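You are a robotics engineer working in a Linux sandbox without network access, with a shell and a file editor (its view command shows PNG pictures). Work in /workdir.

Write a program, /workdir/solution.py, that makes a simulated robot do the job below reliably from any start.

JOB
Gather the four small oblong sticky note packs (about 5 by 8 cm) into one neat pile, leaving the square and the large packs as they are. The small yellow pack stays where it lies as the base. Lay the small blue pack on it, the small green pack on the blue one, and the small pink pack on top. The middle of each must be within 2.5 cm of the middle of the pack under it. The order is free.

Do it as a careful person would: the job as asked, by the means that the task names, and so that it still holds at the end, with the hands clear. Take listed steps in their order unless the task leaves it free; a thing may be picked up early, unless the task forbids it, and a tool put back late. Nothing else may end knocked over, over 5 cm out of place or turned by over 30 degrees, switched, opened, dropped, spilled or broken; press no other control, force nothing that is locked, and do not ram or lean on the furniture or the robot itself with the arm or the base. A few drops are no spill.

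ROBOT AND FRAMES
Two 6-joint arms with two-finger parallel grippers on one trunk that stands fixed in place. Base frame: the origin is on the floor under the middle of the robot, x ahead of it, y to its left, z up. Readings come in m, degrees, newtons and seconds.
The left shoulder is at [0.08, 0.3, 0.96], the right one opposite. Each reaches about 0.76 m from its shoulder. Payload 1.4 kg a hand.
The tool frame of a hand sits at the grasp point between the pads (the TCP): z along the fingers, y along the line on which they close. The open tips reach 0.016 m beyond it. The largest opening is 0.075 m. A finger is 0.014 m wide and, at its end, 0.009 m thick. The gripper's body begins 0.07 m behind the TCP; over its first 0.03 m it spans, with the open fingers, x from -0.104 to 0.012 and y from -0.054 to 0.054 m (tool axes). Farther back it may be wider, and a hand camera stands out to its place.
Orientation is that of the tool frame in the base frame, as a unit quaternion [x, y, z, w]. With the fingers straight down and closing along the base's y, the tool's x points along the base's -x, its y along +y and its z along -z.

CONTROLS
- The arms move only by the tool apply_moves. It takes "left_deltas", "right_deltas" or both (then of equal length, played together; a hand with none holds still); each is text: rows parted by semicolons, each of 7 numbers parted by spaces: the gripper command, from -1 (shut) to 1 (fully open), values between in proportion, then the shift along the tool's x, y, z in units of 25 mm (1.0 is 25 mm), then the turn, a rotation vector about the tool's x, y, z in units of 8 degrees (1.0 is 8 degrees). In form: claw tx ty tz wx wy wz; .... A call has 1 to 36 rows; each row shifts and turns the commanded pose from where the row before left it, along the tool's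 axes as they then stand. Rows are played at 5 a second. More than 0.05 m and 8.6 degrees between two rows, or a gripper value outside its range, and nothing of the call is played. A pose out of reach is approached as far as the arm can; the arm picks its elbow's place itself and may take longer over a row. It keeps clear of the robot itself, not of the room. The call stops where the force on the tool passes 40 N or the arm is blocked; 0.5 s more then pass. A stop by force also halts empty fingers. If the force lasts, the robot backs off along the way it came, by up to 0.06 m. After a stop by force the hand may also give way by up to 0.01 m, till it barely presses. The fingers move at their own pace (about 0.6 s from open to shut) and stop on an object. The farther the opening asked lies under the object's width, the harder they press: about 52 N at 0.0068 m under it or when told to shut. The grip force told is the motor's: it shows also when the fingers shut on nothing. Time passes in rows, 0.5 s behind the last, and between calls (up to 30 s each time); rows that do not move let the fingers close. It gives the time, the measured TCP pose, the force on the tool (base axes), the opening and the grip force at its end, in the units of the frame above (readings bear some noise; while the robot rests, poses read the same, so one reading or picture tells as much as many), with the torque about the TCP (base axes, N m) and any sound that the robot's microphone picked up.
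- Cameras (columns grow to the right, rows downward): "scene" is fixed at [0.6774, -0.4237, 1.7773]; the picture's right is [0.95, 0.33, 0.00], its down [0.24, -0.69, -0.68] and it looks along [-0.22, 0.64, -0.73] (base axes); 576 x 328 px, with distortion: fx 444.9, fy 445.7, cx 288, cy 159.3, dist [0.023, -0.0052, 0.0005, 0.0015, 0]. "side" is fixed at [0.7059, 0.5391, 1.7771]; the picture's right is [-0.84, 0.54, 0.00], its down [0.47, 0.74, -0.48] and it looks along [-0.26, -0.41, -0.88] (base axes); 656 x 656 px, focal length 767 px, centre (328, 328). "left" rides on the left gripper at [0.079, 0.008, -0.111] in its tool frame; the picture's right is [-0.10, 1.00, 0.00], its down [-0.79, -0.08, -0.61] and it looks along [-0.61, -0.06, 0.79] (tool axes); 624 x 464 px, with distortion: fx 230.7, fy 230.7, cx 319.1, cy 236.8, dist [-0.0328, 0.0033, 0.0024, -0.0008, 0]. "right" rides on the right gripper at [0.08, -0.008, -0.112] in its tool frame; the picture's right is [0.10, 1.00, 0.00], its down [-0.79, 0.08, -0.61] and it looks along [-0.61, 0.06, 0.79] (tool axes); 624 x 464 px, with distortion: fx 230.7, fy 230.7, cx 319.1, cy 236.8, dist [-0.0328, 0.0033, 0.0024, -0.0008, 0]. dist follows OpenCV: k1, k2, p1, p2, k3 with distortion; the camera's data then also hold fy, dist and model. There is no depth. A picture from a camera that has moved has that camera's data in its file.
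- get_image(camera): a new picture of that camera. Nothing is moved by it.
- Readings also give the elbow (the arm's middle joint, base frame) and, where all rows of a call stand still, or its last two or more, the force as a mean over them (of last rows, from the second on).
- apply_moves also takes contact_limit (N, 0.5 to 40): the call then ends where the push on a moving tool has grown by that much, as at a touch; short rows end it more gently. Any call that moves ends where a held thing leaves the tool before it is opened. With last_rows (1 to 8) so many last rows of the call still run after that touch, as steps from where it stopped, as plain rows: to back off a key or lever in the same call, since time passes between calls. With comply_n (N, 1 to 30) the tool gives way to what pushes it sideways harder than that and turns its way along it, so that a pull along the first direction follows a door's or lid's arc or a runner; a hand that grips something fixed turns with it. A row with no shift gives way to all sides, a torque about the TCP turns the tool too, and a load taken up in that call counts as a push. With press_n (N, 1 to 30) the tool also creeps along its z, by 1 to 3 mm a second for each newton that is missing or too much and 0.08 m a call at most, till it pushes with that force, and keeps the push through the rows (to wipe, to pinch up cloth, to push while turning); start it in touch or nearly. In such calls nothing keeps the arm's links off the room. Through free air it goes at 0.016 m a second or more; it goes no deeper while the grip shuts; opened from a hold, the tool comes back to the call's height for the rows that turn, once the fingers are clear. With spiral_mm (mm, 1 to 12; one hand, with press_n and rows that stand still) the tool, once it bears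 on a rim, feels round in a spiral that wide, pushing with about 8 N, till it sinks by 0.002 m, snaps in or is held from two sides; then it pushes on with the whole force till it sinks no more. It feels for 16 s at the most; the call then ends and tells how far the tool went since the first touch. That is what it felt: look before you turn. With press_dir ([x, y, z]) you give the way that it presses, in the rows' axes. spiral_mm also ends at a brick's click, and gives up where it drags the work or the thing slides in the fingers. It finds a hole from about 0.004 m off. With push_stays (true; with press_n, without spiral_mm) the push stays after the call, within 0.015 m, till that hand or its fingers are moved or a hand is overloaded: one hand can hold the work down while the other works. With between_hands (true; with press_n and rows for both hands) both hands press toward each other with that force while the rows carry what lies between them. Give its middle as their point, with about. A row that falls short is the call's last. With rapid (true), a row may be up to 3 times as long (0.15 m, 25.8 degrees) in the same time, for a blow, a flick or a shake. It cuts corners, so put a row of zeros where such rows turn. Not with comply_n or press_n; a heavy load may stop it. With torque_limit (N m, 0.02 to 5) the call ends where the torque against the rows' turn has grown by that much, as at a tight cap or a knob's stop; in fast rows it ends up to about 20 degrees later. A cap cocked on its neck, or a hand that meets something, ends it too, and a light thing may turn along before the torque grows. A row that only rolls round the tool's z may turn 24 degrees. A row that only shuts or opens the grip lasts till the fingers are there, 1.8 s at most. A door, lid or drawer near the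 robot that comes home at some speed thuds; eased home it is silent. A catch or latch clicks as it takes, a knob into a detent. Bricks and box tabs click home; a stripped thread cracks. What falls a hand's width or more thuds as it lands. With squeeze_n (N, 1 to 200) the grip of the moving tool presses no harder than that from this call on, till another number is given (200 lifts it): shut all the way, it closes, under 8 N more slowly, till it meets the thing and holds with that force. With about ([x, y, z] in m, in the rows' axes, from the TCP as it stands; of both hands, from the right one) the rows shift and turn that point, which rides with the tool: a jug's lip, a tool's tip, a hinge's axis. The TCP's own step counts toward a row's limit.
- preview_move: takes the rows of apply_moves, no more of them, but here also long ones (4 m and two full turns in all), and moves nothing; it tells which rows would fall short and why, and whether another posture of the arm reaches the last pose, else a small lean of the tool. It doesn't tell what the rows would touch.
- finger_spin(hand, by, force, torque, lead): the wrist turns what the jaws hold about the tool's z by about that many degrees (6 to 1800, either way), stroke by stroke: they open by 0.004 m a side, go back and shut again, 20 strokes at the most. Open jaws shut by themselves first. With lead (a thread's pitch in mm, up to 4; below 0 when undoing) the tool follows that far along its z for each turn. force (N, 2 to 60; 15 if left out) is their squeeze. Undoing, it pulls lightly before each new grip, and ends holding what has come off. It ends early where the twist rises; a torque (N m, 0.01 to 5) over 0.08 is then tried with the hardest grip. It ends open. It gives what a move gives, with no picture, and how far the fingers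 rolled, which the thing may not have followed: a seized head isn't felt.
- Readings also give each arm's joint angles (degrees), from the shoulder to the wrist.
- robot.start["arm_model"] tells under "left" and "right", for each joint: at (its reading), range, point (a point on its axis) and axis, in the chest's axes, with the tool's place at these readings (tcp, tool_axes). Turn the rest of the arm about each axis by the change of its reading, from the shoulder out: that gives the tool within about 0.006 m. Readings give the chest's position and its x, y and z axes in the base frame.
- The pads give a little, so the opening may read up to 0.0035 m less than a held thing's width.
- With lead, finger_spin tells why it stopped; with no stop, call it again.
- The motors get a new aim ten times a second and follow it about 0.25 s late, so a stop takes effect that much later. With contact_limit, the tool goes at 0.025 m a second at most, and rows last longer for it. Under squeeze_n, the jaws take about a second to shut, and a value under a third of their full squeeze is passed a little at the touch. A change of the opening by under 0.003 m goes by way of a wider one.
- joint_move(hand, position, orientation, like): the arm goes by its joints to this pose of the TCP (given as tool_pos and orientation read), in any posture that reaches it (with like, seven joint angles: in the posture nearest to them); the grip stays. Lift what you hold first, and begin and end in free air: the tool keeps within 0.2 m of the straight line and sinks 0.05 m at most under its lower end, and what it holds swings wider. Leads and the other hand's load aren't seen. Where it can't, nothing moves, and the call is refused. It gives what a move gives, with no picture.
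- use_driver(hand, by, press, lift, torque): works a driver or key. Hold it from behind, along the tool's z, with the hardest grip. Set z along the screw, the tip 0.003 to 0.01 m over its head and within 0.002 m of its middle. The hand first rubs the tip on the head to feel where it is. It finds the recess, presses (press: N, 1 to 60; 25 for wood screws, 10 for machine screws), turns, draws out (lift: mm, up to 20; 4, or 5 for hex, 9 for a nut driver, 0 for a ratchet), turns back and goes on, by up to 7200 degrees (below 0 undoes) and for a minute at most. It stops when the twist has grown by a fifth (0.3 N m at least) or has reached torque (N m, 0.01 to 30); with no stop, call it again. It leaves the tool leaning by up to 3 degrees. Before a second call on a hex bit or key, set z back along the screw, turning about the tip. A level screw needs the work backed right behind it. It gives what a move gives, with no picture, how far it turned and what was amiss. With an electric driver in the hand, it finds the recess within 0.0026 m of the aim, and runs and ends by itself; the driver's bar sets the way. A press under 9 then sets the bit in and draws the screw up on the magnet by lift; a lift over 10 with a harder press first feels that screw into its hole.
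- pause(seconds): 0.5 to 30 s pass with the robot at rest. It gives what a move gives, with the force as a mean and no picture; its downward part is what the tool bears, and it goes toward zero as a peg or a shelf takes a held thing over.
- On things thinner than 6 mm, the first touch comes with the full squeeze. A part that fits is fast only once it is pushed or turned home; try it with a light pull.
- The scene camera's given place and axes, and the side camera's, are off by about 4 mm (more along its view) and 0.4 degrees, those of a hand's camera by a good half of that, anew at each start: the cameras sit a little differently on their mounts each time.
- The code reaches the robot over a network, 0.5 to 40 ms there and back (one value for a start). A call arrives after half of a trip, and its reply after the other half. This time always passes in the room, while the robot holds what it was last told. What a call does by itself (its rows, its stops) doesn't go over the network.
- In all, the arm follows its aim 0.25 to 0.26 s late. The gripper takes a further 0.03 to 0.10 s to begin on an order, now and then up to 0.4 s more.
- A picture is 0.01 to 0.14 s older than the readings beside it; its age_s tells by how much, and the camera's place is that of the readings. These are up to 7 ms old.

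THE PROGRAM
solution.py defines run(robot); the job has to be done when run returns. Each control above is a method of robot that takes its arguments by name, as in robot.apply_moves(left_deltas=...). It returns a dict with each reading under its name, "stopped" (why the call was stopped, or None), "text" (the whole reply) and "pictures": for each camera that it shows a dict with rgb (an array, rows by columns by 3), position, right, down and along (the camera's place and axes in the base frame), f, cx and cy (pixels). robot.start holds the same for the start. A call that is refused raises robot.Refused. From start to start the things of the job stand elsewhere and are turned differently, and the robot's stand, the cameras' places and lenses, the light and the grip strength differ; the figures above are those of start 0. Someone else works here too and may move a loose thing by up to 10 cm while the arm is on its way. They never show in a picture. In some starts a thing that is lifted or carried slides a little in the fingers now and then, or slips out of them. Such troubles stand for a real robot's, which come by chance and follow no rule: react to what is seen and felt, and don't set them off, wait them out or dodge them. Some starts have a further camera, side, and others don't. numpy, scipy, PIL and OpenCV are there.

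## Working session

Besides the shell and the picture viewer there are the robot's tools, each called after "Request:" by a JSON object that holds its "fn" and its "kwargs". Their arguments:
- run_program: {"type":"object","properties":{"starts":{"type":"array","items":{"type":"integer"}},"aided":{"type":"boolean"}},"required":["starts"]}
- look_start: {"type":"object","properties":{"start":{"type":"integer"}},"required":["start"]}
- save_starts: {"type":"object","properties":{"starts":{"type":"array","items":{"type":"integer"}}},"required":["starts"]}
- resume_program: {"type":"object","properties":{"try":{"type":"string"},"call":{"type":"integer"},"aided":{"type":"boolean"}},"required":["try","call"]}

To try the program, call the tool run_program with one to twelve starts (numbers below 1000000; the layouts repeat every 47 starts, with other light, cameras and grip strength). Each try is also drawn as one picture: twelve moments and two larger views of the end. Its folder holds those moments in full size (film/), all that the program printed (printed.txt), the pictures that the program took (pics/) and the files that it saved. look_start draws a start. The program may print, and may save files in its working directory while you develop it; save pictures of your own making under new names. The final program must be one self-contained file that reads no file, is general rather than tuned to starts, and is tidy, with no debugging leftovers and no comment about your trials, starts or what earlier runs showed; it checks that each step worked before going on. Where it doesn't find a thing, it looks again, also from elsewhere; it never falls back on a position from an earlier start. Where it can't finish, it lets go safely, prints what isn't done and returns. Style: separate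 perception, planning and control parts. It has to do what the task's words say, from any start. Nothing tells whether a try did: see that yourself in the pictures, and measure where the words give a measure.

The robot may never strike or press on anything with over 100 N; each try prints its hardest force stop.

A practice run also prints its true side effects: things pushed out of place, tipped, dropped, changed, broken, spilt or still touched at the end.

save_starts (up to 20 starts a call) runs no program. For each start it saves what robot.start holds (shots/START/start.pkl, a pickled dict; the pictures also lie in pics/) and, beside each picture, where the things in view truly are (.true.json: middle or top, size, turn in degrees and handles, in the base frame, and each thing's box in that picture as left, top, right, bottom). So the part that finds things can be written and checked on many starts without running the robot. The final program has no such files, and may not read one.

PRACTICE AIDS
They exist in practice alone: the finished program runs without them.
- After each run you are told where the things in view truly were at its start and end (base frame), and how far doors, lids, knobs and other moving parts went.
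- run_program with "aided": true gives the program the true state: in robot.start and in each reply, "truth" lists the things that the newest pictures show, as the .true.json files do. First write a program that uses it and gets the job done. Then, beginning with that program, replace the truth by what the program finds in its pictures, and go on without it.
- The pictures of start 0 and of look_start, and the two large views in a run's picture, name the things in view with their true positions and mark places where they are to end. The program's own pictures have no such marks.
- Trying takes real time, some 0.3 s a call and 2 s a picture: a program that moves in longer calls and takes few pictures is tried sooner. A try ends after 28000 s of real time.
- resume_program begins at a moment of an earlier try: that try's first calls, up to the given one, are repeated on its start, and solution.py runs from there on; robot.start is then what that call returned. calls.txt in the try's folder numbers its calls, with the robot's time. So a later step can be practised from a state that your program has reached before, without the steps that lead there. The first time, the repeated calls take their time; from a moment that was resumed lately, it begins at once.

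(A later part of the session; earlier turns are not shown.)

```bash
cd /workdir; grep -v '^        \.' runs/015_start17/dbg.txt | cut -c1-230
```

```text
start b[583 172 0 y20 l0] y[679 316 0 y82 l0] g[589 21 0 y70 l0] p[584 353 0 y-83 l0] ['scene', 'right', 'left', 'side']
== survey
    chart 0.9400 mount [-0.9  1.2  2.4] ('0.9210', 'y[674 319 0 y82 l0] b[586 176 0 y21 l0] g[589 25 0 y69 l0] p[583 357 0 y-84 l0]') 36.2s
   plan_grasp -> ((586 176 1.5 h19 t48) 0.0750) 0.4s
== pick b[586 176 0 y21 l0] (586 176 1.5 h19 t48) 0.0750
    look 1 at (580 174 59.0 h17 t49) off [0.  0.4 6.4] [-1.5 -1.9  0.3] y[675 320 0 y82 l0] b[585 177 0 y21 l0] g[589 22 0 y70 l0] p[583 358 0 y-84 l0]   2.4s
       true b[583 172 0 y20 l0] y[679 316 0 y82 l0] g[589 21 0 y70 l0] p[584 353 0 y-83 l0]
    look 2 at (586 174 39.4 h18 t49) off [ 0.2 -0.1  6.4] [-1.5 -2.2  0.8] y[675 320 0 y82 l0] b[585 177 0 y21 l0] g[589 21 0 y70 l0] p[583 359 0 y-84 l0]   3.4s
       true b[583 172 0 y20 l0] y[679 316 0 y82 l0] g[589 21 0 y70 l0] p[584 353 0 y-83 l0]
     lower (585 177 1.5 h19 t48) at (585 176 -0.5 h18 t49) gap 75.1 sl 84 t34
     set_opening 0.0000 at (585 181 -1.2 h19 t49) gap 52.5 sl 85 t36
== place .
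    look 3 at (679 320 67.7 h31 t51) off [ 4.9  0.7 33. ] [-1.5 -6.2 -0.3] y[676 320 0 y82 l0] g[589 21 0 y70 l0]? p[582 359 0 y-84 l0]  held b[681 321 68 y31 l2] 2.2s
       true b[680 318 65 y31 l2] y[679 316 0 y82 l0] g[589 21 0 y70 l0] p[584 353 0 y-83 l0]
     lower (674 319 13.0 h30 t49) at (683 318 48.7 h30 t52) gap 52.5 sl 5 t42
     set_opening 0.0750 at (678 318 37.9 h30 t50) gap 75.2 sl 6 t43
== inspect b[685 320 10 y30 l0] blue
    look 4 blue at (622 322 57.0 h3 t35) off [ 6.6  5.7 22.5] [-1.  -5.7  0.9] y[675 320 0 y80 l0] g[589 21 0 y70 l0]? p[583 359 0 y-83 l0] b[670 323 10 y27 l0]   3.5s
       true b[667 317 10 y28 l0] y[677 314 0 y79 l0] g[589 21 0 y70 l0] p[584 353 0 y-83 l0]
   plan_grasp -> None 0.1s
== push g[589 21 0 y70 l0]
   plan_push -> ((596 -42 1.5 h-33 t49) (621 28 0.0 h-33 t49) g[587 71 0 y-75 l0]) 1.5s
    look 5 at (588 -45 49.6 h-32 t48) off [ 2.3 -2.2 25. ] [-3.5 -3.8  1.2] y[675 320 0 y80 l0]? g[589 21 0 y70 l0] p[583 359 0 y-83 l0]? b[670 323 10 y27 l0]?   3.8s
       true b[667 317 10 y28 l0] y[677 314 0 y79 l0] g[589 21 0 y70 l0] p[584 353 0 y-83 l0]
    look 6 at (581 -38 -0.1 h-33 t44) off [-8.8  1.1 -5.3] [-1.  -0.   0.7] y[675 320 0 y80 l0]? g[589 22 0 y70 l0] p[583 359 0 y-83 l0]? b[670 323 10 y27 l0]?   3.1s
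       true b[667 317 10 y28 l0] y[677 314 0 y79 l0] g[589 21 0 y70 l0] p[584 353 0 y-83 l0]
    look 7 at (598 -46 43.9 h-33 t50) off [-5.  -1.7  5.7] [-1.7 -1.5  0.7] y[675 320 0 y80 l0]? g[589 22 0 y70 l0] p[583 359 0 y-83 l0]? b[670 323 10 y27 l0]?   2.2s
       true b[667 317 10 y28 l0] y[677 314 0 y79 l0] g[589 21 0 y70 l0] p[584 353 0 y-83 l0]
     lower (596 -42 1.5 h-33 t49) at (595 -42 0.4 h-33 t48) gap 0.2 sl 16 t60
     sweep (596 -42 1.5 h-33 t49) (621 28 0.0 h-33 t49) at (620 25 2.1 h-33 t48) gap 0.2 sl 24 t67
    look 8 green at (620 25 56.2 h-33 t49) off [-5.  -1.7  6.9] [-1.6 -1.8  0.7] y[675 320 0 y80 l0]? p[583 359 0 y-83 l0]? b[670 323 10 y27 l0]? g[587 70 0 y-87 l0]   3.0s
       true b[667 317 10 y28 l0] y[677 314 0 y79 l0] g[587 71 0 y-88 l0] p[584 353 0 y-83 l0]
   plan_grasp -> ((587 78 1.5 h-69 t48) 0.0750) 0.1s
== pick g[587 70 0 y-87 l0] (587 78 1.5 h-69 t48) 0.0750
    look 9 at (591 79 59.7 h-69 t49) off [ 3.2 -2.1 24.8] [-2.2 -5.1  0.7] y[675 320 0 y80 l0]? p[583 359 0 y-83 l0]? b[670 323 10 y27 l0]? g[587 70 0 y-87 l0]   3.5s
       true b[667 317 10 y28 l0] y[677 314 0 y79 l0] g[587 71 0 y-88 l0] p[584 353 0 y-83 l0]
    look 10 at (599 75 55.6 h-70 t51) off [ 3.2 -2.1 24.8] [-2.2 -5.1  0.7] y[675 320 0 y80 l0]? p[583 359 0 y-83 l0]? b[670 323 10 y27 l0]? LOST ['green']  2.9s
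       true b[667 317 10 y28 l0] y[677 314 0 y79 l0] g[587 71 0 y-88 l0] p[584 353 0 y-83 l0]
== seek
    look 11 at (502 238 99.0 h-9 t24) off [5.5 3.4 5.6] [-1.1 -1.3  0.8] y[674 320 0 y81 l0] p[584 360 0 y-83 l0] b[670 323 10 y27 l0] g[587 84 0 y-75 l0]   4.5s
       true b[667 317 10 y28 l0] y[677 314 0 y79 l0] g[583 82 0 y-76 l0] p[584 353 0 y-83 l0]
   plan_grasp -> ((587 84 1.5 h-73 t48) 0.0750) 0.1s
== pick g[587 84 0 y-75 l0] (587 84 1.5 h-73 t48) 0.0750
    look 12 at (593 89 64.7 h-72 t49) off [10.8  3.6 24.8] [-1.9 -4.8  1.7] y[674 320 0 y81 l0]? p[584 360 0 y-83 l0]? b[670 323 10 y27 l0]? g[587 84 0 y-75 l0]   2.0s
       true b[667 317 10 y28 l0] y[677 314 0 y79 l0] g[583 82 0 y-76 l0] p[584 353 0 y-83 l0]
    look 13 at (576 89 11.0 h-73 t46) off [-4.4  6.5 -3.7] [ 0.1 -1.   1.5] y[674 320 0 y81 l0]? p[584 360 0 y-83 l0]? b[670 323 10 y27 l0]? g[587 84 0 y-75 l0]   2.7s
       true b[667 317 10 y28 l0] y[677 314 0 y79 l0] g[583 82 0 y-76 l0] p[584 353 0 y-83 l0]
    look 14 at (596 80 57.7 h-74 t50) off [10.5  0.8 29.8] [-2. -6.  1.] y[674 320 0 y81 l0]? p[584 360 0 y-83 l0]? b[670 323 10 y27 l0]? g[588 84 0 y-75 l0]   2.1s
       true b[667 317 10 y28 l0] y[677 314 0 y79 l0] g[582 82 0 y-76 l0] p[584 353 0 y-83 l0]
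     lower (588 84 1.5 h-73 t48) at (585 85 33.4 h-73 t49) gap 74.7 sl 5 t88
== inspect g[588 84 0 y-75 l0] green
    look 15 green at (527 102 45.6 h-23 t29) off [-5.2 -2.   8.3] [-0.5 -0.8  0.9] y[674 320 0 y80 l0] p[584 360 0 y-83 l0]? b[669 322 10 y28 l0] g[569 95 0 y-54 l0]   4.9s
       true b[667 317 10 y28 l0] y[677 314 0 y79 l0] g[569 98 0 y-54 l0] p[584 353 0 y-83 l0]
   plan_grasp -> ((564 102 1.5 h-52 t44) 0.0750) 0.2s
== pick g[569 95 0 y-54 l0] (564 102 1.5 h-52 t44) 0.0750
    look 16 at (563 100 47.7 h-51 t45) off [-4.5 -3.9  5.3] [-1.3 -1.7  1.2] y[674 320 0 y80 l0]? p[584 360 0 y-83 l0]? b[669 322 10 y28 l0]? g[569 95 0 y-54 l0]   4.9s
       true b[667 317 10 y28 l0] y[677 314 0 y79 l0] g[569 98 0 y-54 l0] p[584 353 0 y-83 l0]
    look 17 at (563 100 39.8 h-52 t44) off [-4.5 -4.2  6.1] [-1.  -2.1  1. ] y[674 320 0 y80 l0]? p[584 360 0 y-83 l0]? b[669 322 10 y28 l0]? g[569 96 0 y-54 l0]   2.6s
       true b[667 317 10 y28 l0] y[677 314 0 y79 l0] g[569 98 0 y-54 l0] p[584 353 0 y-83 l0]
     lower (564 102 1.5 h-52 t44) at (564 102 1.6 h-51 t44) gap 74.7 sl 60 t102
     set_opening 0.0000 at (565 102 1.1 h-52 t45) gap 52.2 sl 60 t104
== place .
    look 18 at (671 325 65.3 h15 t46) off [ 5.   3.8 27.1] [-1.1 -5.3  0.5] y[675 320 0 y80 l0] p[583 359 0 y-83 l0] b[669 323 10 y27 l0]  held g[682 328 64 y15 l1] 3.7s
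       true b[667 317 10 y28 l0] y[677 314 0 y79 l0] g[676 321 64 y14 l2] p[584 353 0 y-83 l0]
     lower (662 318 25.1 h16 t44) at (666 321 41.8 h16 t47) gap 52.2 sl 20 t113
     set_opening 0.0750 at (665 321 39.4 h16 t47) gap 75.1 sl 22 t114
== inspect g[677 324 20 y16 l0] green
    look 19 green at (618 323 67.7 h3 t36) off [ 7.   5.9 17.8] [-0.5 -5.9  0.9] y[675 320 0 y80 l0]? p[583 359 0 y-83 l0] b[669 323 10 y27 l0]? g[672 324 20 y16 l0]   4.6s
       true b[669 312 10 y28 l0] y[679 309 0 y80 l0] g[666 317 20 y17 l0] p[584 353 0 y-83 l0]
   plan_grasp -> None 0.1s
== push p[583 359 0 y-83 l0]
   plan_push -> ((572 300 1.5 h0 t44) (552 334 0.0 h0 t44) p[580 379 0 y77 l0]) 1.7s
    look 20 at (574 302 58.9 h0 t45) off [ 7.   5.9 17.8] [-0.5 -5.9  0.9] y[675 320 0 y80 l0]? b[669 323 10 y27 l0]? LOST ['green', 'pink']  6.7s
       true b[669 312 10 y28 l0] y[679 309 0 y80 l0] g[666 317 20 y17 l0] p[584 353 0 y-83 l0]
== seek
    look 21 at (503 333 112.7 h4 t26) off [5.5 8.5 2. ] [-0.7 -2.5  1.1] y[674 319 0 y80 l0] b[669 323 10 y28 l0] p[582 362 0 y-83 l0] g[665 326 20 y17 l0]   4.0s
       true b[669 312 10 y28 l0] y[679 309 0 y80 l0] g[666 317 20 y17 l0] p[584 353 0 y-83 l0]
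   plan_grasp -> ((582 362 1.5 h-61 t48) 0.0750) 0.1s
== pick p[582 362 0 y-83 l0] (582 362 1.5 h-61 t48) 0.0750
    look 22 at (565 364 65.2 h-62 t47) off [ 3.4 12.6 10.4] [ 0.7 -3.6  0.3] y[674 319 0 y80 l0] b[669 322 10 y28 l0] p[582 362 0 y-84 l0] g[666 327 20 y18 l0]   2.9s
       true b[669 312 10 y28 l0] y[679 309 0 y80 l0] g[666 317 20 y17 l0] p[584 353 0 y-83 l0]
    look 23 at (574 365 30.7 h-62 t47) off [ 1.1 13.8 10.8] [ 1.2 -4.   0.6] y[674 318 0 y80 l0] b[669 321 10 y28 l0] p[582 363 0 y-84 l0] g[666 328 20 y18 l0]   2.5s
       true b[669 312 10 y28 l0] y[679 309 0 y80 l0] g[666 317 20 y17 l0] p[584 353 0 y-83 l0]
     lower (582 363 1.5 h-62 t48) at (581 364 7.4 h-61 t48) gap 74.8 sl 3 t141
== inspect p[582 363 0 y-84 l0] pink
    look 24 pink at (539 355 63.0 h7 t34) off [ 1.3 11.3  4.4] [-0.8 -2.7  1. ] y[674 319 0 y80 l0] b[670 322 10 y28 l0] g[665 326 20 y17 l0] p[580 361 0 y-82 l0]   3.3s
       true b[669 312 10 y28 l0] y[679 309 0 y80 l0] g[666 317 20 y17 l0] p[582 353 0 y-83 l0]
   plan_grasp -> None 0.1s
== push p[580 361 0 y-82 l0]
   plan_push -> ((580 419 1.5 h13 t44) (558 391 0.0 h13 t44) p[575 343 0 y-68 l0]) 2.2s
    look 25 at (578 416 60.8 h13 t44) off [-2.  10.1  7.9] [-0.9 -2.6  0.7] y[674 319 0 y80 l0] b[670 321 10 y29 l0] g[666 326 20 y18 l0] p[580 361 0 y-82 l0]   2.3s
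       true b[669 312 10 y28 l0] y[679 309 0 y80 l0] g[666 317 20 y17 l0] p[582 353 0 y-83 l0]
    look 26 at (582 418 32.9 h12 t44) off [-1.9 10.6  7.5] [-1.1 -2.3  0.1] y[673 319 0 y80 l0] b[670 321 10 y29 l0] g[666 327 20 y18 l0] p[580 362 0 y-82 l0]   2.2s
       true b[669 312 10 y28 l0] y[679 309 0 y80 l0] g[666 317 20 y17 l0] p[582 353 0 y-83 l0]
     lower (579 419 1.5 h13 t44) at (580 419 2.3 h13 t45) gap 0.0 sl 97 t159
     sweep (579 419 1.5 h13 t44) (557 391 0.0 h13 t44) at (562 394 -0.8 h13 t44) gap 0.0 sl 114 t163
    look 27 pink at (564 395 46.0 h14 t45) off [-2.4 10.5  6.3] [-0.9 -3.1  0.8] y[673 320 0 y80 l0] b[670 321 10 y28 l0] g[666 326 20 y18 l0] p[579 350 0 y-75 l0]   2.9s
       true b[669 312 10 y28 l0] y[679 309 0 y80 l0] g[666 317 20 y17 l0] p[582 341 0 y-75 l0]
   plan_grasp -> ((579 350 1.5 h-59 t48) 0.0750) 0.1s
== pick p[579 350 0 y-75 l0] (579 350 1.5 h-59 t48) 0.0750
    look 28 at (581 351 61.9 h-59 t47) off [ 4.7 12.6 19.3] [ 1.1 -5.2  0.6] y[673 319 0 y80 l0] b[669 321 10 y28 l0] g[667 327 20 y19 l0] p[579 350 0 y-75 l0]   2.5s
       true b[669 312 10 y28 l0] y[679 309 0 y80 l0] g[666 317 20 y17 l0] p[582 341 0 y-75 l0]
    look 29 at (572 351 2.8 h-61 t46) off [-0.6 14.6  2.9] [ 0.9 -1.8 -1.1] y[673 319 0 y80 l0]? b[669 321 10 y28 l0] g[667 327 20 y19 l0] p[578 349 0 y-75 l0]   2.4s
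       true b[669 312 10 y28 l0] y[679 309 0 y80 l0] g[666 317 20 y17 l0] p[579 339 0 y-74 l0]
     lower (578 349 1.5 h-59 t48) at (580 352 2.5 h-59 t48) gap 74.9 sl 25 t174
     set_opening 0.0000 at (579 351 5.6 h-59 t48) gap 52.4 sl 25 t176
== place .
    look 30 at (664 319 72.0 h23 t50) off [-8.9  9.4 11.9] [-1.4 -4.5  3.6] y[672 318 0 y81 l0] b[670 322 10 y27 l0] g[667 327 20 y18 l0]  held p[672 323 67 y23 l4] 2.4s
       true b[676 313 10 y24 l0] y[679 309 0 y79 l0] g[669 317 20 y14 l0] p[676 316 65 y19 l2]
     lower (662 320 38.1 h14 t47) at (664 319 39.5 h14 t52) gap 52.4 sl 31 t190
     set_opening 0.0750 at (653 320 25.9 h14 t49) gap 74.9 sl 33 t191
== inspect p[672 322 30 y14 l0] pink
    look 31 pink at (595 312 80.1 h2 t35) off [-6.   4.9  6.9] [-1.1 -4.3  3.5] y[671 319 0 y82 l0] b[671 322 10 y27 l0] g[667 327 20 y16 l0] p[673 319 30 y13 l0]   3.2s
       true b[675 313 10 y24 l0] y[679 309 0 y79 l0] g[668 317 20 y14 l0] p[677 313 31 y10 l0]
== inspect y[671 319 0 y82 l0]
    look 32 None at (590 314 77.0 h2 t34) off [-8.5  4.4  3.3] [-0.8 -3.3  3.6] y[670 319 0 y83 l0] b[671 322 10 y27 l0]? g[667 327 20 y16 l0] p[673 319 30 y13 l0]   2.6s
       true b[675 313 10 y24 l0] y[679 309 0 y79 l0] g[668 317 20 y14 l0] p[677 313 31 y10 l0]
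== leave
```

```bash
cd /workdir; sed -n 1,140p runs/015_start17/dbg.txt | grep -v '  true' | sed -E 's/ y\[[0-9].*//' | cut -c1-140 | sed -n 4,125p
```

```text
        . 6 (498 211 135.6 h-11 t29) aim-read [ 3.6 -1.9 -5.6] F [-8.6  2.5 -6.7]
        . 3 (529 286 137.0 h-11 t29) aim-read [ 1.2  0.3 -7. ] F [ 6.4 -1.1  4.1]
        . 6 (497 129 140.9 h-12 t30) aim-read [  0.9  -2.2 -10.9] F [0.7 0.2 1.5]
    chart 0.9400 mount [-0.9  1.2  2.4] ('0.9210', 'y[674 319 0 y82 l0] b[586 176 0 y21 l0] g[589 25 0 y69 l0] p[583 357 0 y-84 l0]') 36.2s
   plan_grasp -> ((586 176 1.5 h19 t48) 0.0750) 0.4s
== pick b[586 176 0 y21 l0] (586 176 1.5 h19 t48) 0.0750
        . 7 (584 174 56.0 h18 t48) aim-read [  1.5   2.4 -11.9] F [ 2.8 -0.4  3.5]
    look 1 at (580 174 59.0 h17 t49) off [0.  0.4 6.4] [-1.5 -1.9  0.3]
        . 3 (586 174 39.3 h18 t48) aim-read [ -0.2   2.  -12.3] F [-2.5 -0.1  1.6]
    look 2 at (586 174 39.4 h18 t49) off [ 0.2 -0.1  6.4] [-1.5 -2.2  0.8]
        . 3 (586 174 25.1 h18 t49) aim-read [ -0.1   2.3 -12.5] F [ 2.9 -1.6  3.2]
        . 1 (585 176 19.3 h18 t49) aim-read [  0.3   1.9 -11.7] F [-0.1 -1.6  2. ]
        . 1 (586 176 15.2 h18 t49) aim-read [ -0.5   2.3 -12.6] F [ 3.3 -2.9  2.2]
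        . 1 (586 176 10.7 h18 t49) aim-read [ -0.5   2.3 -13.1] F [-0.3 -0.9  0.9]
        . 1 (586 176 5.5 h18 t49) aim-read [ -0.7   2.4 -12.9] F [-1.1 -0.4  0.7]
        . 1 (585 176 -0.5 h18 t49) aim-read [  0.1   2.4 -11.9] F [ 0.5 -1.2  2.1]
     lower (585 177 1.5 h19 t48) at (585 176 -0.5 h18 t49) gap 75.1 sl 84 t34
        . 1 (585 181 -1.2 h19 t49) aim-read [ -0.2  -1.5 -11.2] F [-1.1  1.   1.5]
     set_opening 0.0000 at (585 181 -1.2 h19 t49) gap 52.5 sl 85 t36
== place .
        . 6 (584 180 36.6 h19 t47) aim-read [1.1 0.2 7.2] F [ 6.1 -2.8  0. ]
        . 9 (673 319 40.7 h32 t47) aim-read [2.7 1.6 3.2] F [10.2 -2.2  1.2]
    look 3 at (679 320 67.7 h31 t51) off [ 4.9  0.7 33. ] [-1.5 -6.2 -0.3]
        . 7 (683 318 48.7 h30 t52) aim-read [ -7.2   0.4 -24.2] F [-12.4   2.2  -3.7]
     lower (674 319 13.0 h30 t49) at (683 318 48.7 h30 t52) gap 52.5 sl 5 t42
        . 1 (678 318 37.9 h30 t50) aim-read [ -2.8   0.3 -13.7] F [-5.9 -1.  -1. ]
     set_opening 0.0750 at (678 318 37.9 h30 t50) gap 75.2 sl 6 t43
== inspect b[685 320 10 y30 l0] blue
        . 6 (621 317 67.5 h2 t35) aim-read [-2.3  1.  -3.5] F [ 5.4 -0.4  1. ]
    look 4 blue at (622 322 57.0 h3 t35) off [ 6.6  5.7 22.5] [-1.  -5.7  0.9]
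   plan_grasp -> None 0.1s
== push g[589 21 0 y70 l0]
   plan_push -> ((596 -42 1.5 h-33 t49) (621 28 0.0 h-33 t49) g[587 71 0 y-75 l0]) 1.5s
        . 19 (593 -37 47.2 h-32 t48) aim-read [ 2.6 -4.9 -3.3] F [ 3.  -1.1  1.1]
    look 5 at (588 -45 49.6 h-32 t48) off [ 2.3 -2.2 25. ] [-3.5 -3.8  1.2]
        . 3 (593 -42 30.7 h-33 t48) aim-read [ 3.2 -0.2 -3.8] F [ 2.3 -2.9  1.3]
    look 6 at (581 -38 -0.1 h-33 t44) off [-8.8  1.1 -5.3] [-1.  -0.   0.7]
        . 4 (594 -43 32.7 h-33 t49) aim-read [ 1.7  0.7 -5.7] F [-1.2 -1.6 -0.1]
    look 7 at (598 -46 43.9 h-33 t50) off [-5.  -1.7  5.7] [-1.7 -1.5  0.7]
        . 4 (594 -43 15.8 h-33 t49) aim-read [ 1.4  1.1 -3.3] F [ 4.6 -3.   1.4]
        . 1 (595 -43 12.1 h-33 t49) aim-read [ 1.8  1.5 -4.6] F [ 2.6 -2.5  1.4]
        . 1 (595 -43 6.2 h-33 t48) aim-read [ 2.6  1.6 -3.7] F [ 3.3 -2.5  1. ]
        . 1 (595 -42 0.4 h-33 t48) aim-read [ 2.4  0.9 -2.9] F [ 7.4 -4.8  1.9]
     lower (596 -42 1.5 h-33 t49) at (595 -42 0.4 h-33 t48) gap 0.2 sl 16 t60
        . 1 (596 -41 -0.6 h-33 t49) aim-read [ 1.6  3.1 -1.9] F [ 6.9 -5.4  1.9]
        . 3 (601 -31 -0.9 h-33 t49) aim-read [1.  4.2 0.5] F [ 6.9 -4.7  1.1]
        . 3 (605 -17 -0.1 h-33 t48) aim-read [0.3 2.  2.1] F [ 6.3 -3.6  1.2]
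        . 3 (610 -5 1.3 h-33 t48) aim-read [0.1 1.7 2.3] F [ 7.8 -5.   1.7]
        . 3 (613 6 1.5 h-33 t48) aim-read [0.7 2.1 2.2] F [ 8.2 -4.8  1. ]
        . 3 (617 17 1.6 h-33 t48) aim-read [1.  1.6 2.1] F [ 2.4 -1.2 -1.7]
        . 3 (620 25 2.1 h-33 t48) aim-read [0.9 2.9 1.5] F [ 2.6 -1.7 -0.7]
     sweep (596 -42 1.5 h-33 t49) (621 28 0.0 h-33 t49) at (620 25 2.1 h-33 t48) gap 0.2 sl 24 t67
        . 5 (620 25 55.0 h-33 t49) aim-read [  0.1   0.7 -10.8] F [-2.8  1.3 -1.7]
    look 8 green at (620 25 56.2 h-33 t49) off [-5.  -1.7  6.9] [-1.6 -1.8  0.7]
   plan_grasp -> ((587 78 1.5 h-69 t48) 0.0750) 0.1s
== pick g[587 70 0 y-87 l0] (587 78 1.5 h-69 t48) 0.0750
        . 7 (582 79 41.5 h-69 t47) aim-read [ 3.  -0.6  2.3] F [ 9.2 -2.9  1.1]
    look 9 at (591 79 59.7 h-69 t49) off [ 3.2 -2.1 24.8] [-2.2 -5.1  0.7]
        . 4 (599 75 55.6 h-70 t51) aim-read [-11.1   2.5 -28.1] F [-4.   0.9  1.2]
    look 10 at (599 75 55.6 h-70 t51) off [ 3.2 -2.1 24.8] [-2.2 -5.1  0.7]
== seek
        . 12 (501 232 118.3 h-9 t28) aim-read [-0.   1.5  1.6] F [-6.   0.1 -5. ]
    look 11 at (502 238 99.0 h-9 t24) off [5.5 3.4 5.6] [-1.1 -1.3  0.8]
   plan_grasp -> ((587 84 1.5 h-73 t48) 0.0750) 0.1s
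== pick g[587 84 0 y-75 l0] (587 84 1.5 h-73 t48) 0.0750
        . 12 (586 89 45.3 h-72 t47) aim-read [ 0.9 -4.9 -1.4] F [-6.9  1.2 -2.2]
    look 12 at (593 89 64.7 h-72 t49) off [10.8  3.6 24.8] [-1.9 -4.8  1.7]
        . 4 (592 85 39.9 h-73 t49) aim-read [ -4.1  -1.6 -12.8] F [-12.5   2.7  -3.6]
    look 13 at (576 89 11.0 h-73 t46) off [-4.4  6.5 -3.7] [ 0.1 -1.   1.5]
        . 4 (580 87 23.7 h-73 t47) aim-read [ 2.9 -1.   3.1] F [ 5.4 -2.1 -0.4]
    look 14 at (596 80 57.7 h-74 t50) off [10.5  0.8 29.8] [-2. -6.  1.]
        . 4 (593 84 41.8 h-73 t49) aim-read [ -4.7  -0.3 -14.6] F [ 0.4 -0.6  1.4]
        . 3 (585 85 33.4 h-73 t49) aim-read [  2.2  -1.2 -20.8] F [7.1 0.7 7.2]
     lower (588 84 1.5 h-73 t48) at (585 85 33.4 h-73 t49) gap 74.7 sl 5 t88
== inspect g[588 84 0 y-75 l0] green
        . 4 (584 87 44.3 h-73 t48) aim-read [ 0.8 -2.2 -0.4] F [ 7.7 -1.8 -0.1]
        . 10 (544 104 67.4 h-22 t34) aim-read [ 1.7 -3.2 -3.4] F [ 1.4  1.2 -1.3]
    look 15 green at (527 102 45.6 h-23 t29) off [-5.2 -2.   8.3] [-0.5 -0.8  0.9]
   plan_grasp -> ((564 102 1.5 h-52 t44) 0.0750) 0.2s
== pick g[569 95 0 y-54 l0] (564 102 1.5 h-52 t44) 0.0750
        . 6 (562 102 50.6 h-51 t44) aim-read [ 2.3  0.4 -6.6] F [ 3.5 -1.4  1.8]
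    look 16 at (563 100 47.7 h-51 t45) off [-4.5 -3.9  5.3] [-1.3 -1.7  1.2]
        . 2 (563 101 39.1 h-51 t44) aim-read [  0.7   1.3 -12. ] F [-1.2 -0.3  1.8]
    look 17 at (563 100 39.8 h-52 t44) off [-4.5 -4.2  6.1] [-1.  -2.1  1. ]
        . 3 (564 102 24.9 h-51 t44) aim-read [  0.4  -0.2 -12.4] F [ 0.8 -0.4  2.1]
        . 1 (563 102 20.5 h-51 t44) aim-read [  0.9  -0.2 -13. ] F [0.2 0.3 2.3]
        . 1 (564 102 14.6 h-51 t44) aim-read [  0.9  -0.1 -12.1] F [ 1.3 -0.6  1.7]
        . 1 (565 101 10.6 h-52 t44) aim-read [ -0.2   0.3 -13.1] F [ 4.1 -0.5  2.6]
        . 1 (564 102 4.8 h-51 t44) aim-read [ -0.1   0.4 -12.3] F [ 0.6 -0.5  1.4]
        . 1 (564 102 1.6 h-51 t44) aim-read [ -0.3   0.2 -13.3] F [-0.5 -0.2  2.1]
     lower (564 102 1.5 h-52 t44) at (564 102 1.6 h-51 t44) gap 74.7 sl 60 t102
        . 1 (565 102 1.1 h-52 t45) aim-read [ -0.6   0.4 -12.8] F [-3.3 -0.1  0.6]
     set_opening 0.0000 at (565 102 1.1 h-52 t45) gap 52.2 sl 60 t104
== place .
        . 6 (562 102 45.9 h-52 t44) aim-read [ 2.3 -0.5 -0.7] F [-6.6  1.9 -3. ]
        . 12 (661 317 43.9 h15 t43) aim-read [3.  1.8 1.8] F [-4.2 -0.6 -1.5]
    look 18 at (671 325 65.3 h15 t46) off [ 5.   3.8 27.1] [-1.1 -5.3  0.5]
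        . 5 (666 322 43.7 h16 t45) aim-read [-3.8 -3.1 -7.5] F [-2.   0.5 -0.1]
        . 1 (667 321 42.9 h16 t46) aim-read [ -6.3  -4.2 -11.6] F [10.2  0.2  4.3]
        . 1 (666 321 42.0 h16 t47) aim-read [ -8.4  -5.5 -15.6] F [6.7 0.  3. ]
        . 1 (666 321 41.8 h16 t47) aim-read [-10.2  -6.7 -20.3] F [8.7 0.8 4.8]
     lower (662 318 25.1 h16 t44) at (666 321 41.8 h16 t47) gap 52.2 sl 20 t113
        . 1 (665 321 39.4 h16 t47) aim-read [ -9.1  -6.6 -17.9] F [6.2 1.1 4.2]
     set_opening 0.0750 at (665 321 39.4 h16 t47) gap 75.1 sl 22 t114
== inspect g[677 324 20 y16 l0] green
        . 4 (666 322 62.4 h16 t48) aim-read [-0.9 -0.9 -9.4] F [1.9 1.  0.8]
        . 4 (616 320 76.9 h3 t35) aim-read [-0.8  1.1 -3.9] F [ 8.3 -0.1  2. ]
    look 19 green at (618 323 67.7 h3 t36) off [ 7.   5.9 17.8] [-0.5 -5.9  0.9]
   plan_grasp -> None 0.1s
== push p[583 359 0 y-83 l0]
   plan_push -> ((572 300 1.5 h0 t44) (552 334 0.0 h0 t44) p[580 379 0 y77 l0]) 1.7s
        . 3 (574 302 58.9 h0 t45) aim-read [-2.2 -2.  -5.8] F [ 2.1  0.  -0.3]
    look 20 at (574 302 58.9 h0 t45) off [ 7.   5.9 17.8] [-0.5 -5.9  0.9]
== seek
        . 4 (505 330 128.6 h4 t29) aim-read [ 0.5  2.4 -8.6] F [ 0.8 -2.1  0.1]
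    look 21 at (503 333 112.7 h4 t26) off [5.5 8.5 2. ] [-0.7 -2.5  1.1]
```

```bash
cd /workdir; ls runs/015_start17 runs/015_start17/pics | head -60; head -c 1500 runs/015_start17/calls.txt
```

```text
runs/015_start17:
calls.txt
chart1.pkl
dbg.txt
film
film.png
look01.pkl
look02.pkl
look03.pkl
look04.pkl
look05.pkl
look06.pkl
look07.pkl
look08.pkl
look09.pkl
look10.pkl
look11.pkl
look12.pkl
look13.pkl
look14.pkl
look15.pkl
look16.pkl
look17.pkl
look18.pkl
look19.pkl
look20.pkl
look21.pkl
look22.pkl
look23.pkl
look24.pkl
look25.pkl
look26.pkl
look27.pkl
look28.pkl
look29.pkl
look30.pkl
look31.pkl
look32.pkl
pics
printed.txt
shelf.pkl
solution.py

runs/015_start17/pics:
000_left.json
000_left.png
000_right.json
000_right.png
000_scene.json
000_scene.png
000_side.json
000_side.png
004_left.json
004_left.png
006_left.json
006_left.png
008_left.json
008_left.png
011_left.json
011_left.png
1 5.0 s apply_moves
2 6.8 s apply_moves
3 6.8 s get_image
4 8.1 s apply_moves
5 8.1 s get_image
6 9.9 s apply_moves
7 9.9 s get_image
8 26.4 s apply_moves
9 26.4 s get_image
10 28.3 s apply_moves
11 28.3 s get_image
12 30.6 s apply_moves
13 31.4 s apply_moves
14 32.1 s apply_moves
15 32.8 s apply_moves
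16 33.5 s apply_moves
17 34.2 s apply_moves
18 35.7 s apply_moves
19 37.4 s apply_moves
20 39.7 s apply_moves
21 39.7 s get_image
22 42.3 s apply_moves
23 43.2 s apply_moves
24 44.9 s apply_moves
25 44.9 s get_image
26 52.4 s apply_moves
27 52.4 s get_image
28 53.9 s apply_moves
29 53.9 s get_image
30 55.6 s apply_moves
31 55.6 s get_image
32 57.3 s apply_moves
33 58.1 s apply_moves
34 58.8 s apply_moves
35 59.5 s apply_moves
36 60.2 s apply_moves
37 61.3 s apply_moves
38 62.5 s apply_moves
39 63.6 s apply_moves
40 64.7 s apply_moves
41 65.8 s apply_moves
42 66.9 s apply_moves
43 68.5 s apply_moves
44 68.5 s get_image
45 71.3 s apply_moves
46 71.3 s get_image
47 73.0 s apply_moves
48 73.0 s get_image
49 77.2 s apply_moves
50 77.2 s get_image
51 82.0 s apply_moves
52 82.0 s get_image
53 83.8 s apply_moves
54 83.8 s get_image
55 85.7 s apply_moves
56 85.7 s get_image
57 87.4 s apply_moves
58 88.5 s apply_moves
59 89.8 s apply_moves
60 92.6 s apply_moves
61 92.6 s get_image
62 96.1 s apply_moves
63 96.1 s get_image
64 97.4 s apply_moves
65 97.4 s get_image
66 98.8 s apply_moves
67 99.5 s apply_moves
68 100.2 s apply_moves
69 101.0 s apply_moves
70 101.7 s apply_moves
71 102.4 s ap
```

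```bash
cd /workdir; cat kin.py dev.py; cat rl.py | head -40; grep -v '^        \.' runs/015_start22/dbg.txt | cut -c1-230 | head -70
```

```text
import numpy as np,pickle,json
from scipy.spatial.transform import Rotation as Rot
L1,L2,L3=0.264,0.2523,0.0739
def toolR(head,tilt):
    # head: forward direction angle, tilt: fingers lean forward
    f=np.array([np.cos(head),np.sin(head),0]);u=np.array([0,0,1.])
    z=np.sin(tilt)*f-np.cos(tilt)*u
    y=np.cross(u,f)
    return np.column_stack([np.cross(y,z),y,z])
def ik(p,R,sy=0.3):
    w=p+R@np.array([-0.0436,0,-0.1665])
    d=w-np.array([0.06,sy,0.96]); a=np.arctan2(d[1],d[0])
    rad=np.array([np.cos(a),np.sin(a),0]);lat=np.array([-np.sin(a),np.cos(a),0]);u=np.array([0,0,1.])
    z=R[:,2]
    q6=np.arcsin(z@lat); beta=np.arctan2(z@rad,-z[2])
    link=np.sin(beta)*rad-np.cos(beta)*u
    x0=-np.cos(beta)*rad-np.sin(beta)*u
    y0=np.cross(z,x0)
    q7=np.arctan2(R[:,0]@y0,R[:,0]@x0)
    e=d-0.02*rad-L3*link
    D=np.linalg.norm(e)
    if D>L1+L2: return None
    bend=np.arccos((D*D-L1*L1-L2*L2)/(2*L1*L2))
    q2=np.arctan2(e@rad,e[2])-np.arctan2(L2*np.sin(bend),L1+L2*np.cos(bend))
    q4=bend+np.radians(13.8)
    q5=np.pi-beta-q2-q4
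    return np.degrees([a,q2,q4,q5,q6,q7]),D
def ok(p,R,sy=0.3,Dmax=0.510):
    r=ik(p,R,sy)
    if r is None: return False
    q,D=r
    return D<=Dmax and abs(q[3])<85 and abs(q[4])<85 and abs(q[5])<115
if __name__=='__main__':
    print(ik(np.array([0.3976,0.2992,0.8852]),toolR(0,0)))
    for zz in (0.936,0.956,0.985):
      print('z',zz)
      for r in np.arange(0.40,0.66,0.02):
        s='%.2f '%r
        for h in range(0,130,10):
            f=[t for t in range(-35,61) if ok(np.array([0.08+r,0.3,zz]),toolR(np.radians(h),np.radians(t)))]
            s+= '%4d:%-4d'%(min(f,key=abs),max(f)) if f else '    -    '
        print(s)
import glob,pickle,json,sys,time
sys.path.insert(0,'/workdir')
exec(''.join(open(f).read() for f in sorted(glob.glob('/workdir/src/*.py'))))
NAMES={(0.079,0.054):'blue',(0.079,0.061):'yellow',(0.084,0.054):'green',(0.079,0.059):'pink'}
def smalls(things): return {NAMES[tuple(t['size'][:2])]:t for t in things if t['name'].startswith('small sticky') and tuple(t['size'][:2]) in NAMES}
def truth(i): return smalls(json.load(open(f'/workdir/shots/{i}/pics/000_scene.true.json'))['things'])
def start(i): return pickle.load(open(f'/workdir/shots/{i}/start.pkl','rb'))
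def draw(view,boxes,s=2,labels=None,gamma=0.8):
    im=cv2.resize((np.clip(view.rgb,0,1)**gamma*255).astype(np.uint8)[...,::-1],None,fx=s,fy=s,interpolation=cv2.INTER_CUBIC).copy()
    fr=cv2.resize(view.free,None,fx=s,fy=s,interpolation=cv2.INTER_NEAREST)
    cv2.drawContours(im,cv2.findContours(fr,cv2.RETR_LIST,cv2.CHAIN_APPROX_NONE)[0],-1,(255,128,0),1)
    for k,b in enumerate(boxes):
        if ((b.points(CORNERS)-view.place)@view.axes[:,2]).min()<0.01: continue
        px=(view.project(b.points(CORNERS))+0.5)*s-0.5
        cv2.polylines(im,[np.int32(cv2.convexHull(px.astype(np.float32))*8)],True,(0,0,255),1,cv2.LINE_AA,3)
        if labels: cv2.putText(im,labels[k],tuple(int(v) for v in px.mean(0)-[20,0]),0,0.4,(255,0,255),1)
    return im
def log(run): return pickle.load(open(f'/workdir/runs/{run}/log.pkl','rb'))
def looks(run):
    L=log(run);side=L[0]['side'];out=[]
    for a,b in zip(L,L[1:]):
        if b['tag']=='pic' and side in b['pictures']:
            out.append((np.array(a[side+'_tool_pos']),Rotation.from_quat(a[side+'_orientation']).as_matrix(),a[side+'_finger_gap'],b['pictures'][side],a))
    return L[0],side,out
np.set_printoptions(suppress=True,precision=1,linewidth=200)
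def fb(b,h=0.92): return '%s[%.0f %.0f %.0f y%.0f l%.0f]'%(b.colour[0],*(b.foot[:2]*1000),(b.foot[2]-h)*1000,np.degrees(fold(b.yaw)),np.degrees(b.lean))
def ft(r): return ' '.join('%s[%.0f %.0f %.0f y%.0f l%.0f]'%(c[0],t['centre'][0]*1000,t['centre'][1]*1000,t['centre'][2]*1000-925,np.degrees(fold(np.radians(t['yaw']))),t['tilt']) for c,t in smalls(r.get('truth',[])).items())
class Fake:
    def __init__(self,pic): self.pic=pic
    def get_image(self,**k): return self.pic
def load_look(run,n):
    d=f'/workdir/runs/{run}';s,a,pic=pickle.load(open(f'{d}/look{n:02d}.pkl','rb'));e=pickle.loads(s);sh=pickle.load(open(f'{d}/shelf.pkl','rb'))
    tk=np.max(list(sh.taken.values()),axis=0);e.shelf.taken,e.shelf.clearance,e.shelf.brink=sh.taken,sh._distance(tk)-sh._distance(1-tk),sh.brink;e.robot=Fake(pic);return e,a,pic
def state(e):
    h=e.shelf.height;s=e.arm.stance
    return 'tip %s '%((s.tip-UP*h)*1000).round()+' '.join(fb(b,h)+('' if c in e.seen else '?') for c,b in e.shelf.packs.items())+(' LOST %s'%list(e.lost) if e.lost else '')+(' held '+fb(e.held.at(e.arm.pose.then(e.held.pose)),h) if e.held is not None else '')
def shown(e,s=2):
    v=e.hand_view();B=list(e.shelf.packs.values())+([e.held.at(e.arm.pose.then(e.held.pose))] if e.held is not None else [])
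    return draw(v,B,s)[::-1,::-1]
# replay looks: rl.py RUN n n n ... ; -b shows the state before the look
from dev import *
ims=[];run=sys.argv[1];before='-b' in sys.argv
for n in [a for a in sys.argv[2:] if a[0]!='-']:
    if ':' in n: run,n=n.split(':')
    e,a,pic=load_look(run,int(n));t=time.time()
    if not before: e.look(*a)
    print(run,n,state(e),'%.1fs'%(time.time()-t));print('    true',ft(pic))
    im=shown(e)[330:850,220:1020].copy();cv2.putText(im,f'{run} {n}',(5,510),0,0.6,(0,255,255),1);ims.append(im)
while len(ims)%2: ims.append(ims[0]*0)
cv2.imwrite('m.png',np.vstack([np.hstack(ims[k:k+2]) for k in range(0,len(ims),2)]))
start b[598 184 0 y74 l0] y[692 332 0 y-82 l0] g[600 76 0 y41 l0] p[578 344 0 y-89 l0] ['scene', 'right', 'left', 'side']
== survey
    chart 0.9840 mount [-0.6  0.   2.4] ('0.9273', 'y[681 331 0 y-83 l0] b[583 184 0 y73 l0] g[582 78 0 y40 l0] p[568 342 0 y-90 l0]') 34.0s
   plan_grasp -> None 0.1s
== push b[583 184 0 y73 l0]
   plan_push -> ((616 138 1.5 h-16 t44) (586 141 0.0 h-16 t44) b[571 190 0 y58 l0]) 1.7s
    look 1 at (617 160 56.6 h-16 t45) off [-15.1   2.7  -6.7] [ 2.3  3.1 -0.5] y[681 331 0 y-83 l0]? b[583 185 0 y74 l0] g[582 77 0 y40 l0] p[568 342 0 y-90 l0]?   8.5s
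       true b[598 184 0 y74 l0] y[692 332 0 y-82 l0] g[600 76 0 y41 l0] p[578 344 0 y-89 l0]
    look 2 at (626 161 40.8 h-16 t45) off [-15.2   2.7  -6.1] [ 2.2  3.1 -0.5] y[681 331 0 y-83 l0]? b[582 185 0 y74 l0] g[582 76 0 y40 l0] p[568 342 0 y-90 l0]?   7.0s
       true b[598 184 0 y74 l0] y[692 332 0 y-82 l0] g[600 76 0 y41 l0] p[578 344 0 y-89 l0]
    look 3 at (626 161 40.6 h-16 t45) off [-15.3   2.8  -6. ] [ 2.1  3.1 -0.6] y[681 331 0 y-83 l0]? b[582 185 0 y73 l0] g[582 76 0 y41 l0] p[568 342 0 y-90 l0]?   7.5s
       true b[598 184 0 y74 l0] y[692 332 0 y-82 l0] g[600 76 0 y41 l0] p[578 344 0 y-89 l0]
     lower (616 140 1.5 h-16 t44) at (619 146 2.3 h-16 t44) gap 0.0 sl 52 t42
     sweep (616 140 1.5 h-16 t44) (586 143 0.0 h-16 t44) at (600 165 2.8 h-16 t45) gap 0.0 sl 75 t45
    look 4 blue at (611 183 48.5 h-16 t45) off [-13.6   0.3  -6.3] [ 2.   3.5 -1. ] y[682 332 0 y-83 l0] g[581 75 0 y40 l0] p[568 342 0 y-90 l0]? b[572 188 0 y69 l0]   5.6s
       true b[586 188 0 y70 l0] y[692 332 0 y-82 l0] g[600 76 0 y41 l0] p[578 344 0 y-89 l0]
   plan_grasp -> ((569 181 1.5 h51 t44) 0.0750) 0.1s
== pick b[572 188 0 y69 l0] (569 181 1.5 h51 t44) 0.0750
    look 5 at (570 213 44.8 h51 t43) off [-18.3   7.4 -10.2] [ 2.   5.  -1.2] y[683 332 0 y-83 l0] g[582 74 0 y40 l0] p[567 342 0 y-90 l0] b[571 189 0 y69 l0]   3.3s
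       true b[586 188 0 y70 l0] y[692 332 0 y-82 l0] g[600 76 0 y41 l0] p[578 344 0 y-89 l0]
    look 6 at (579 206 36.9 h51 t44) off [-16.2   6.1  -2.3] [ 1.5  3.3 -1.2] y[684 333 0 y-83 l0] g[582 74 0 y41 l0] p[567 342 0 y-90 l0] b[571 189 0 y69 l0]   2.7s
       true b[586 188 0 y70 l0] y[692 332 0 y-82 l0] g[600 76 0 y41 l0] p[578 344 0 y-89 l0]
    look 7 at (579 206 34.2 h51 t44) off [-16.4   5.7  -1.9] [ 1.5  3.4 -1.4] y[684 334 0 y-84 l0] g[582 73 0 y41 l0] p[567 342 0 y-90 l0] b[571 188 0 y69 l0]   2.4s
       true b[586 188 0 y70 l0] y[692 332 0 y-82 l0] g[600 76 0 y41 l0] p[578 344 0 y-89 l0]
     lower (568 181 1.5 h51 t44) at (571 188 0.6 h51 t44) gap 75.1 sl 13 t61
     set_opening 0.0000 at (572 187 4.7 h51 t44) gap 52.3 sl 11 t63
== place .
    look 8 at (691 350 64.9 h-12 t49) off [-16.4   5.7  -1.9] [ 1.5  3.4 -1.4] g[582 73 0 y41 l0]? p[567 342 0 y-90 l0]? LOST ['yellow'] held b[695 349 63 y-12 l3] 4.0s
       true b[698 339 26 y-11 l2] y[692 332 0 y-82 l0] g[600 76 0 y41 l0] p[578 344 0 y-89 l0]
    look 9 at (637 266 36.3 h-12 t45) off [-16.4   5.7  -1.9] [ 1.5  3.4 -1.4]  LOST ['yellow', 'green', 'pink'] held b[641 265 32 y-13 l1] 8.1s
       true b[682 260 76 y-12 l4] y[692 332 0 y-82 l0] g[600 76 0 y41 l0] p[578 344 0 y-89 l0]
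     lower (627 266 7.2 h-16 t47) at (632 268 15.3 h-12 t51) gap 52.3 sl 82 t78
     set_opening 0.0750 at (633 269 16.7 h-12 t51) gap 74.7 sl 81 t80
== inspect b[637 267 0 y-13 l0] blue
    look 10 blue at (596 283 68.4 h0 t39) off [-16.4   5.4  -4.6] [ 1.3  4.3 -1.2] y[679 334 0 y-82 l0] g[578 96 0 y-49 l0] p[565 349 0 y90 l0] b[639 266 0 y-12 l0]   3.8s
       true b[656 265 5 y-11 l11] y[692 331 0 y-81 l0] g[600 76 0 y41 l0] p[578 344 0 y-89 l0]
   plan_grasp -> ((631 268 1.5 h-8 t44) 0.0750) 0.1s
== pick b[639 266 0 y-12 l0] (631 268 1.5 h-8 t44) 0.0750
    look 11 at (637 277 57.3 h-5 t49) off [-15.7   2.6  -6.8] [ 1.3  4.2 -1.4] y[678 334 0 y-83 l0] g[578 96 0 y-49 l0] p[565 349 0 y90 l0] b[639 266 0 y-12 l0]?   4.2s
       true b[656 265 5 y-11 l11] y[692 331 0 y-81 l0] g[600 76 0 y41 l0] p[578 344 0 y-89 l0]
== seek
    look 12 at (489 253 110.4 h-5 t33) off [-13.5   7.9  -4.7] [ 2.   4.2 -1.5] y[677 334 0 y-82 l0] g[574 84 0 y40 l0] p[565 349 0 y90 l0] b[642 268 0 y-12 l0]   5.9s
       true b[656 265 5 y-11 l11] y[692 331 0 y-81 l0] g[600 76 0 y41 l0] p[578 344 0 y-89 l0]
   plan_grasp -> ((626 272 1.5 h-10 t44) 0.0750) 0.1s
== pick b[642 268 0 y-12 l0] (626 272 1.5 h-10 t44) 0.0750
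    look 13 at (626 277 46.3 h-5 t48) off [-14.9   1.9  -6.7] [ 1.7  4.4 -0.7] y[678 334 0 y-82 l0] g[574 83 0 y39 l0] p[565 349 0 y90 l0] b[642 268 0 y-12 l0]?   4.3s
       true b[656 265 5 y-11 l11] y[692 331 0 y-81 l0] g[600 76 0 y41 l0] p[578 344 0 y-89 l0]
== seek
    look 14 at (487 246 108.5 h-6 t32) off [-14.9   5.3  -3.1] [ 2.3  4.6 -1.2] y[677 334 0 y-83 l0] g[574 83 0 y40 l0] p[565 350 0 y90 l0] b[642 269 0 y-14 l0]   4.1s
       true b[656 265 5 y-11 l11] y[692 331 0 y-81 l0] g[600 76 0 y41 l0] p[578 344 0 y-89 l0]
   plan_grasp -> ((627 273 1.5 h-10 t44) 0.0750) 0.1s
== pick b[642 269 0 y-14 l0] (627 273 1.5 h-10 t44) 0.0750
    look 15 at (630 283 46.7 h-6 t48) off [-12.8   3.5  -7.7] [ 1.5  4.9 -0.9] y[677 334 0 y-82 l0] g[574 83 0 y40 l0] p[566 350 0 y90 l0] b[648 269 0 y-12 l0]   5.6s
       true b[656 265 5 y-11 l11] y[692 331 0 y-81 l0] g[600 76 0 y41 l0] p[578 344 0 y-89 l0]
    look 16 at (638 289 40.2 h-5 t49) off [-12.8   6.   -8.2] [ 1.6  4.7 -0.8] y[677 334 0 y-83 l0] g[574 83 0 y40 l0]? p[566 350 0 y90 l0] b[649 268 0 y-12 l0]   3.3s
       true b[656 265 5 y-11 l11] y[692 331 0 y-81 l0] g[600 76 0 y41 l0] p[578 344 0 y-89 l0]
    look 17 at (638 288 36.9 h-5 t48) off [-13.1   6.7  -8. ] [ 1.6  4.8 -0.7] y[676 334 0 y-83 l0] g[574 83 0 y40 l0]? p[566 350 0 y90 l0] b[649 269 0 y-12 l0]   3.9s
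       true b[656 265 5 y-11 l11] y[692 331 0 y-81 l0] g[600 76 0 y41 l0] p[578 344 0 y-89 l0]
     lower (633 272 1.5 h-8 t44) at (635 274 2.3 h-5 t48) gap 74.7 sl 79 t115
     set_opening 0.0000 at (636 273 2.2 h-5 t48) gap 53.2 sl 80 t116
== place .
    look 18 at (665 347 61.0 h-32 t54) off [-14.9  -0.4  -6.6] [ 0.7  3.3 -1.5] y[679 334 0 y-83 l0] g[573 83 0 y40 l0] p[564 349 0 y89 l0]  held b[673 342 64 y-32 l8] 2.8s
       true b[689 340 64 y-31 l8] y[692 331 0 y-82 l0] g[600 76 0 y41 l0] p[578 344 0 y-89 l0]
     lower (670 340 13.0 h-31 t49) at (673 344 12.2 h-28 t52) gap 52.5 sl 25 t125
     set_opening 0.0750 at (673 344 11.8 h-28 t52) gap 74.8 sl 26 t126
== inspect b[682 339 10 y-28 l0] blue
    look 19 blue at (617 355 60.7 h6 t39) off [-18.6   4.8  -5.9] [ 0.6  3.2 -1.7] y[680 334 0 y-83 l0] g[573 83 0 y40 l0]? p[563 349 0 y90 l0] b[681 343 10 y-27 l0]   3.8s
       true b[698 340 10 y-26 l0] y[693 331 0 y-82 l0] g[600 76 0 y41 l0] p[578 344 0 y-89 l0]
   plan_grasp -> ((567 78 1.5 h26 t48) 0.0750) 0.1s
== pick g[573 83 0 y40 l0] (567 78 1.5 h26 t48) 0.0750
```

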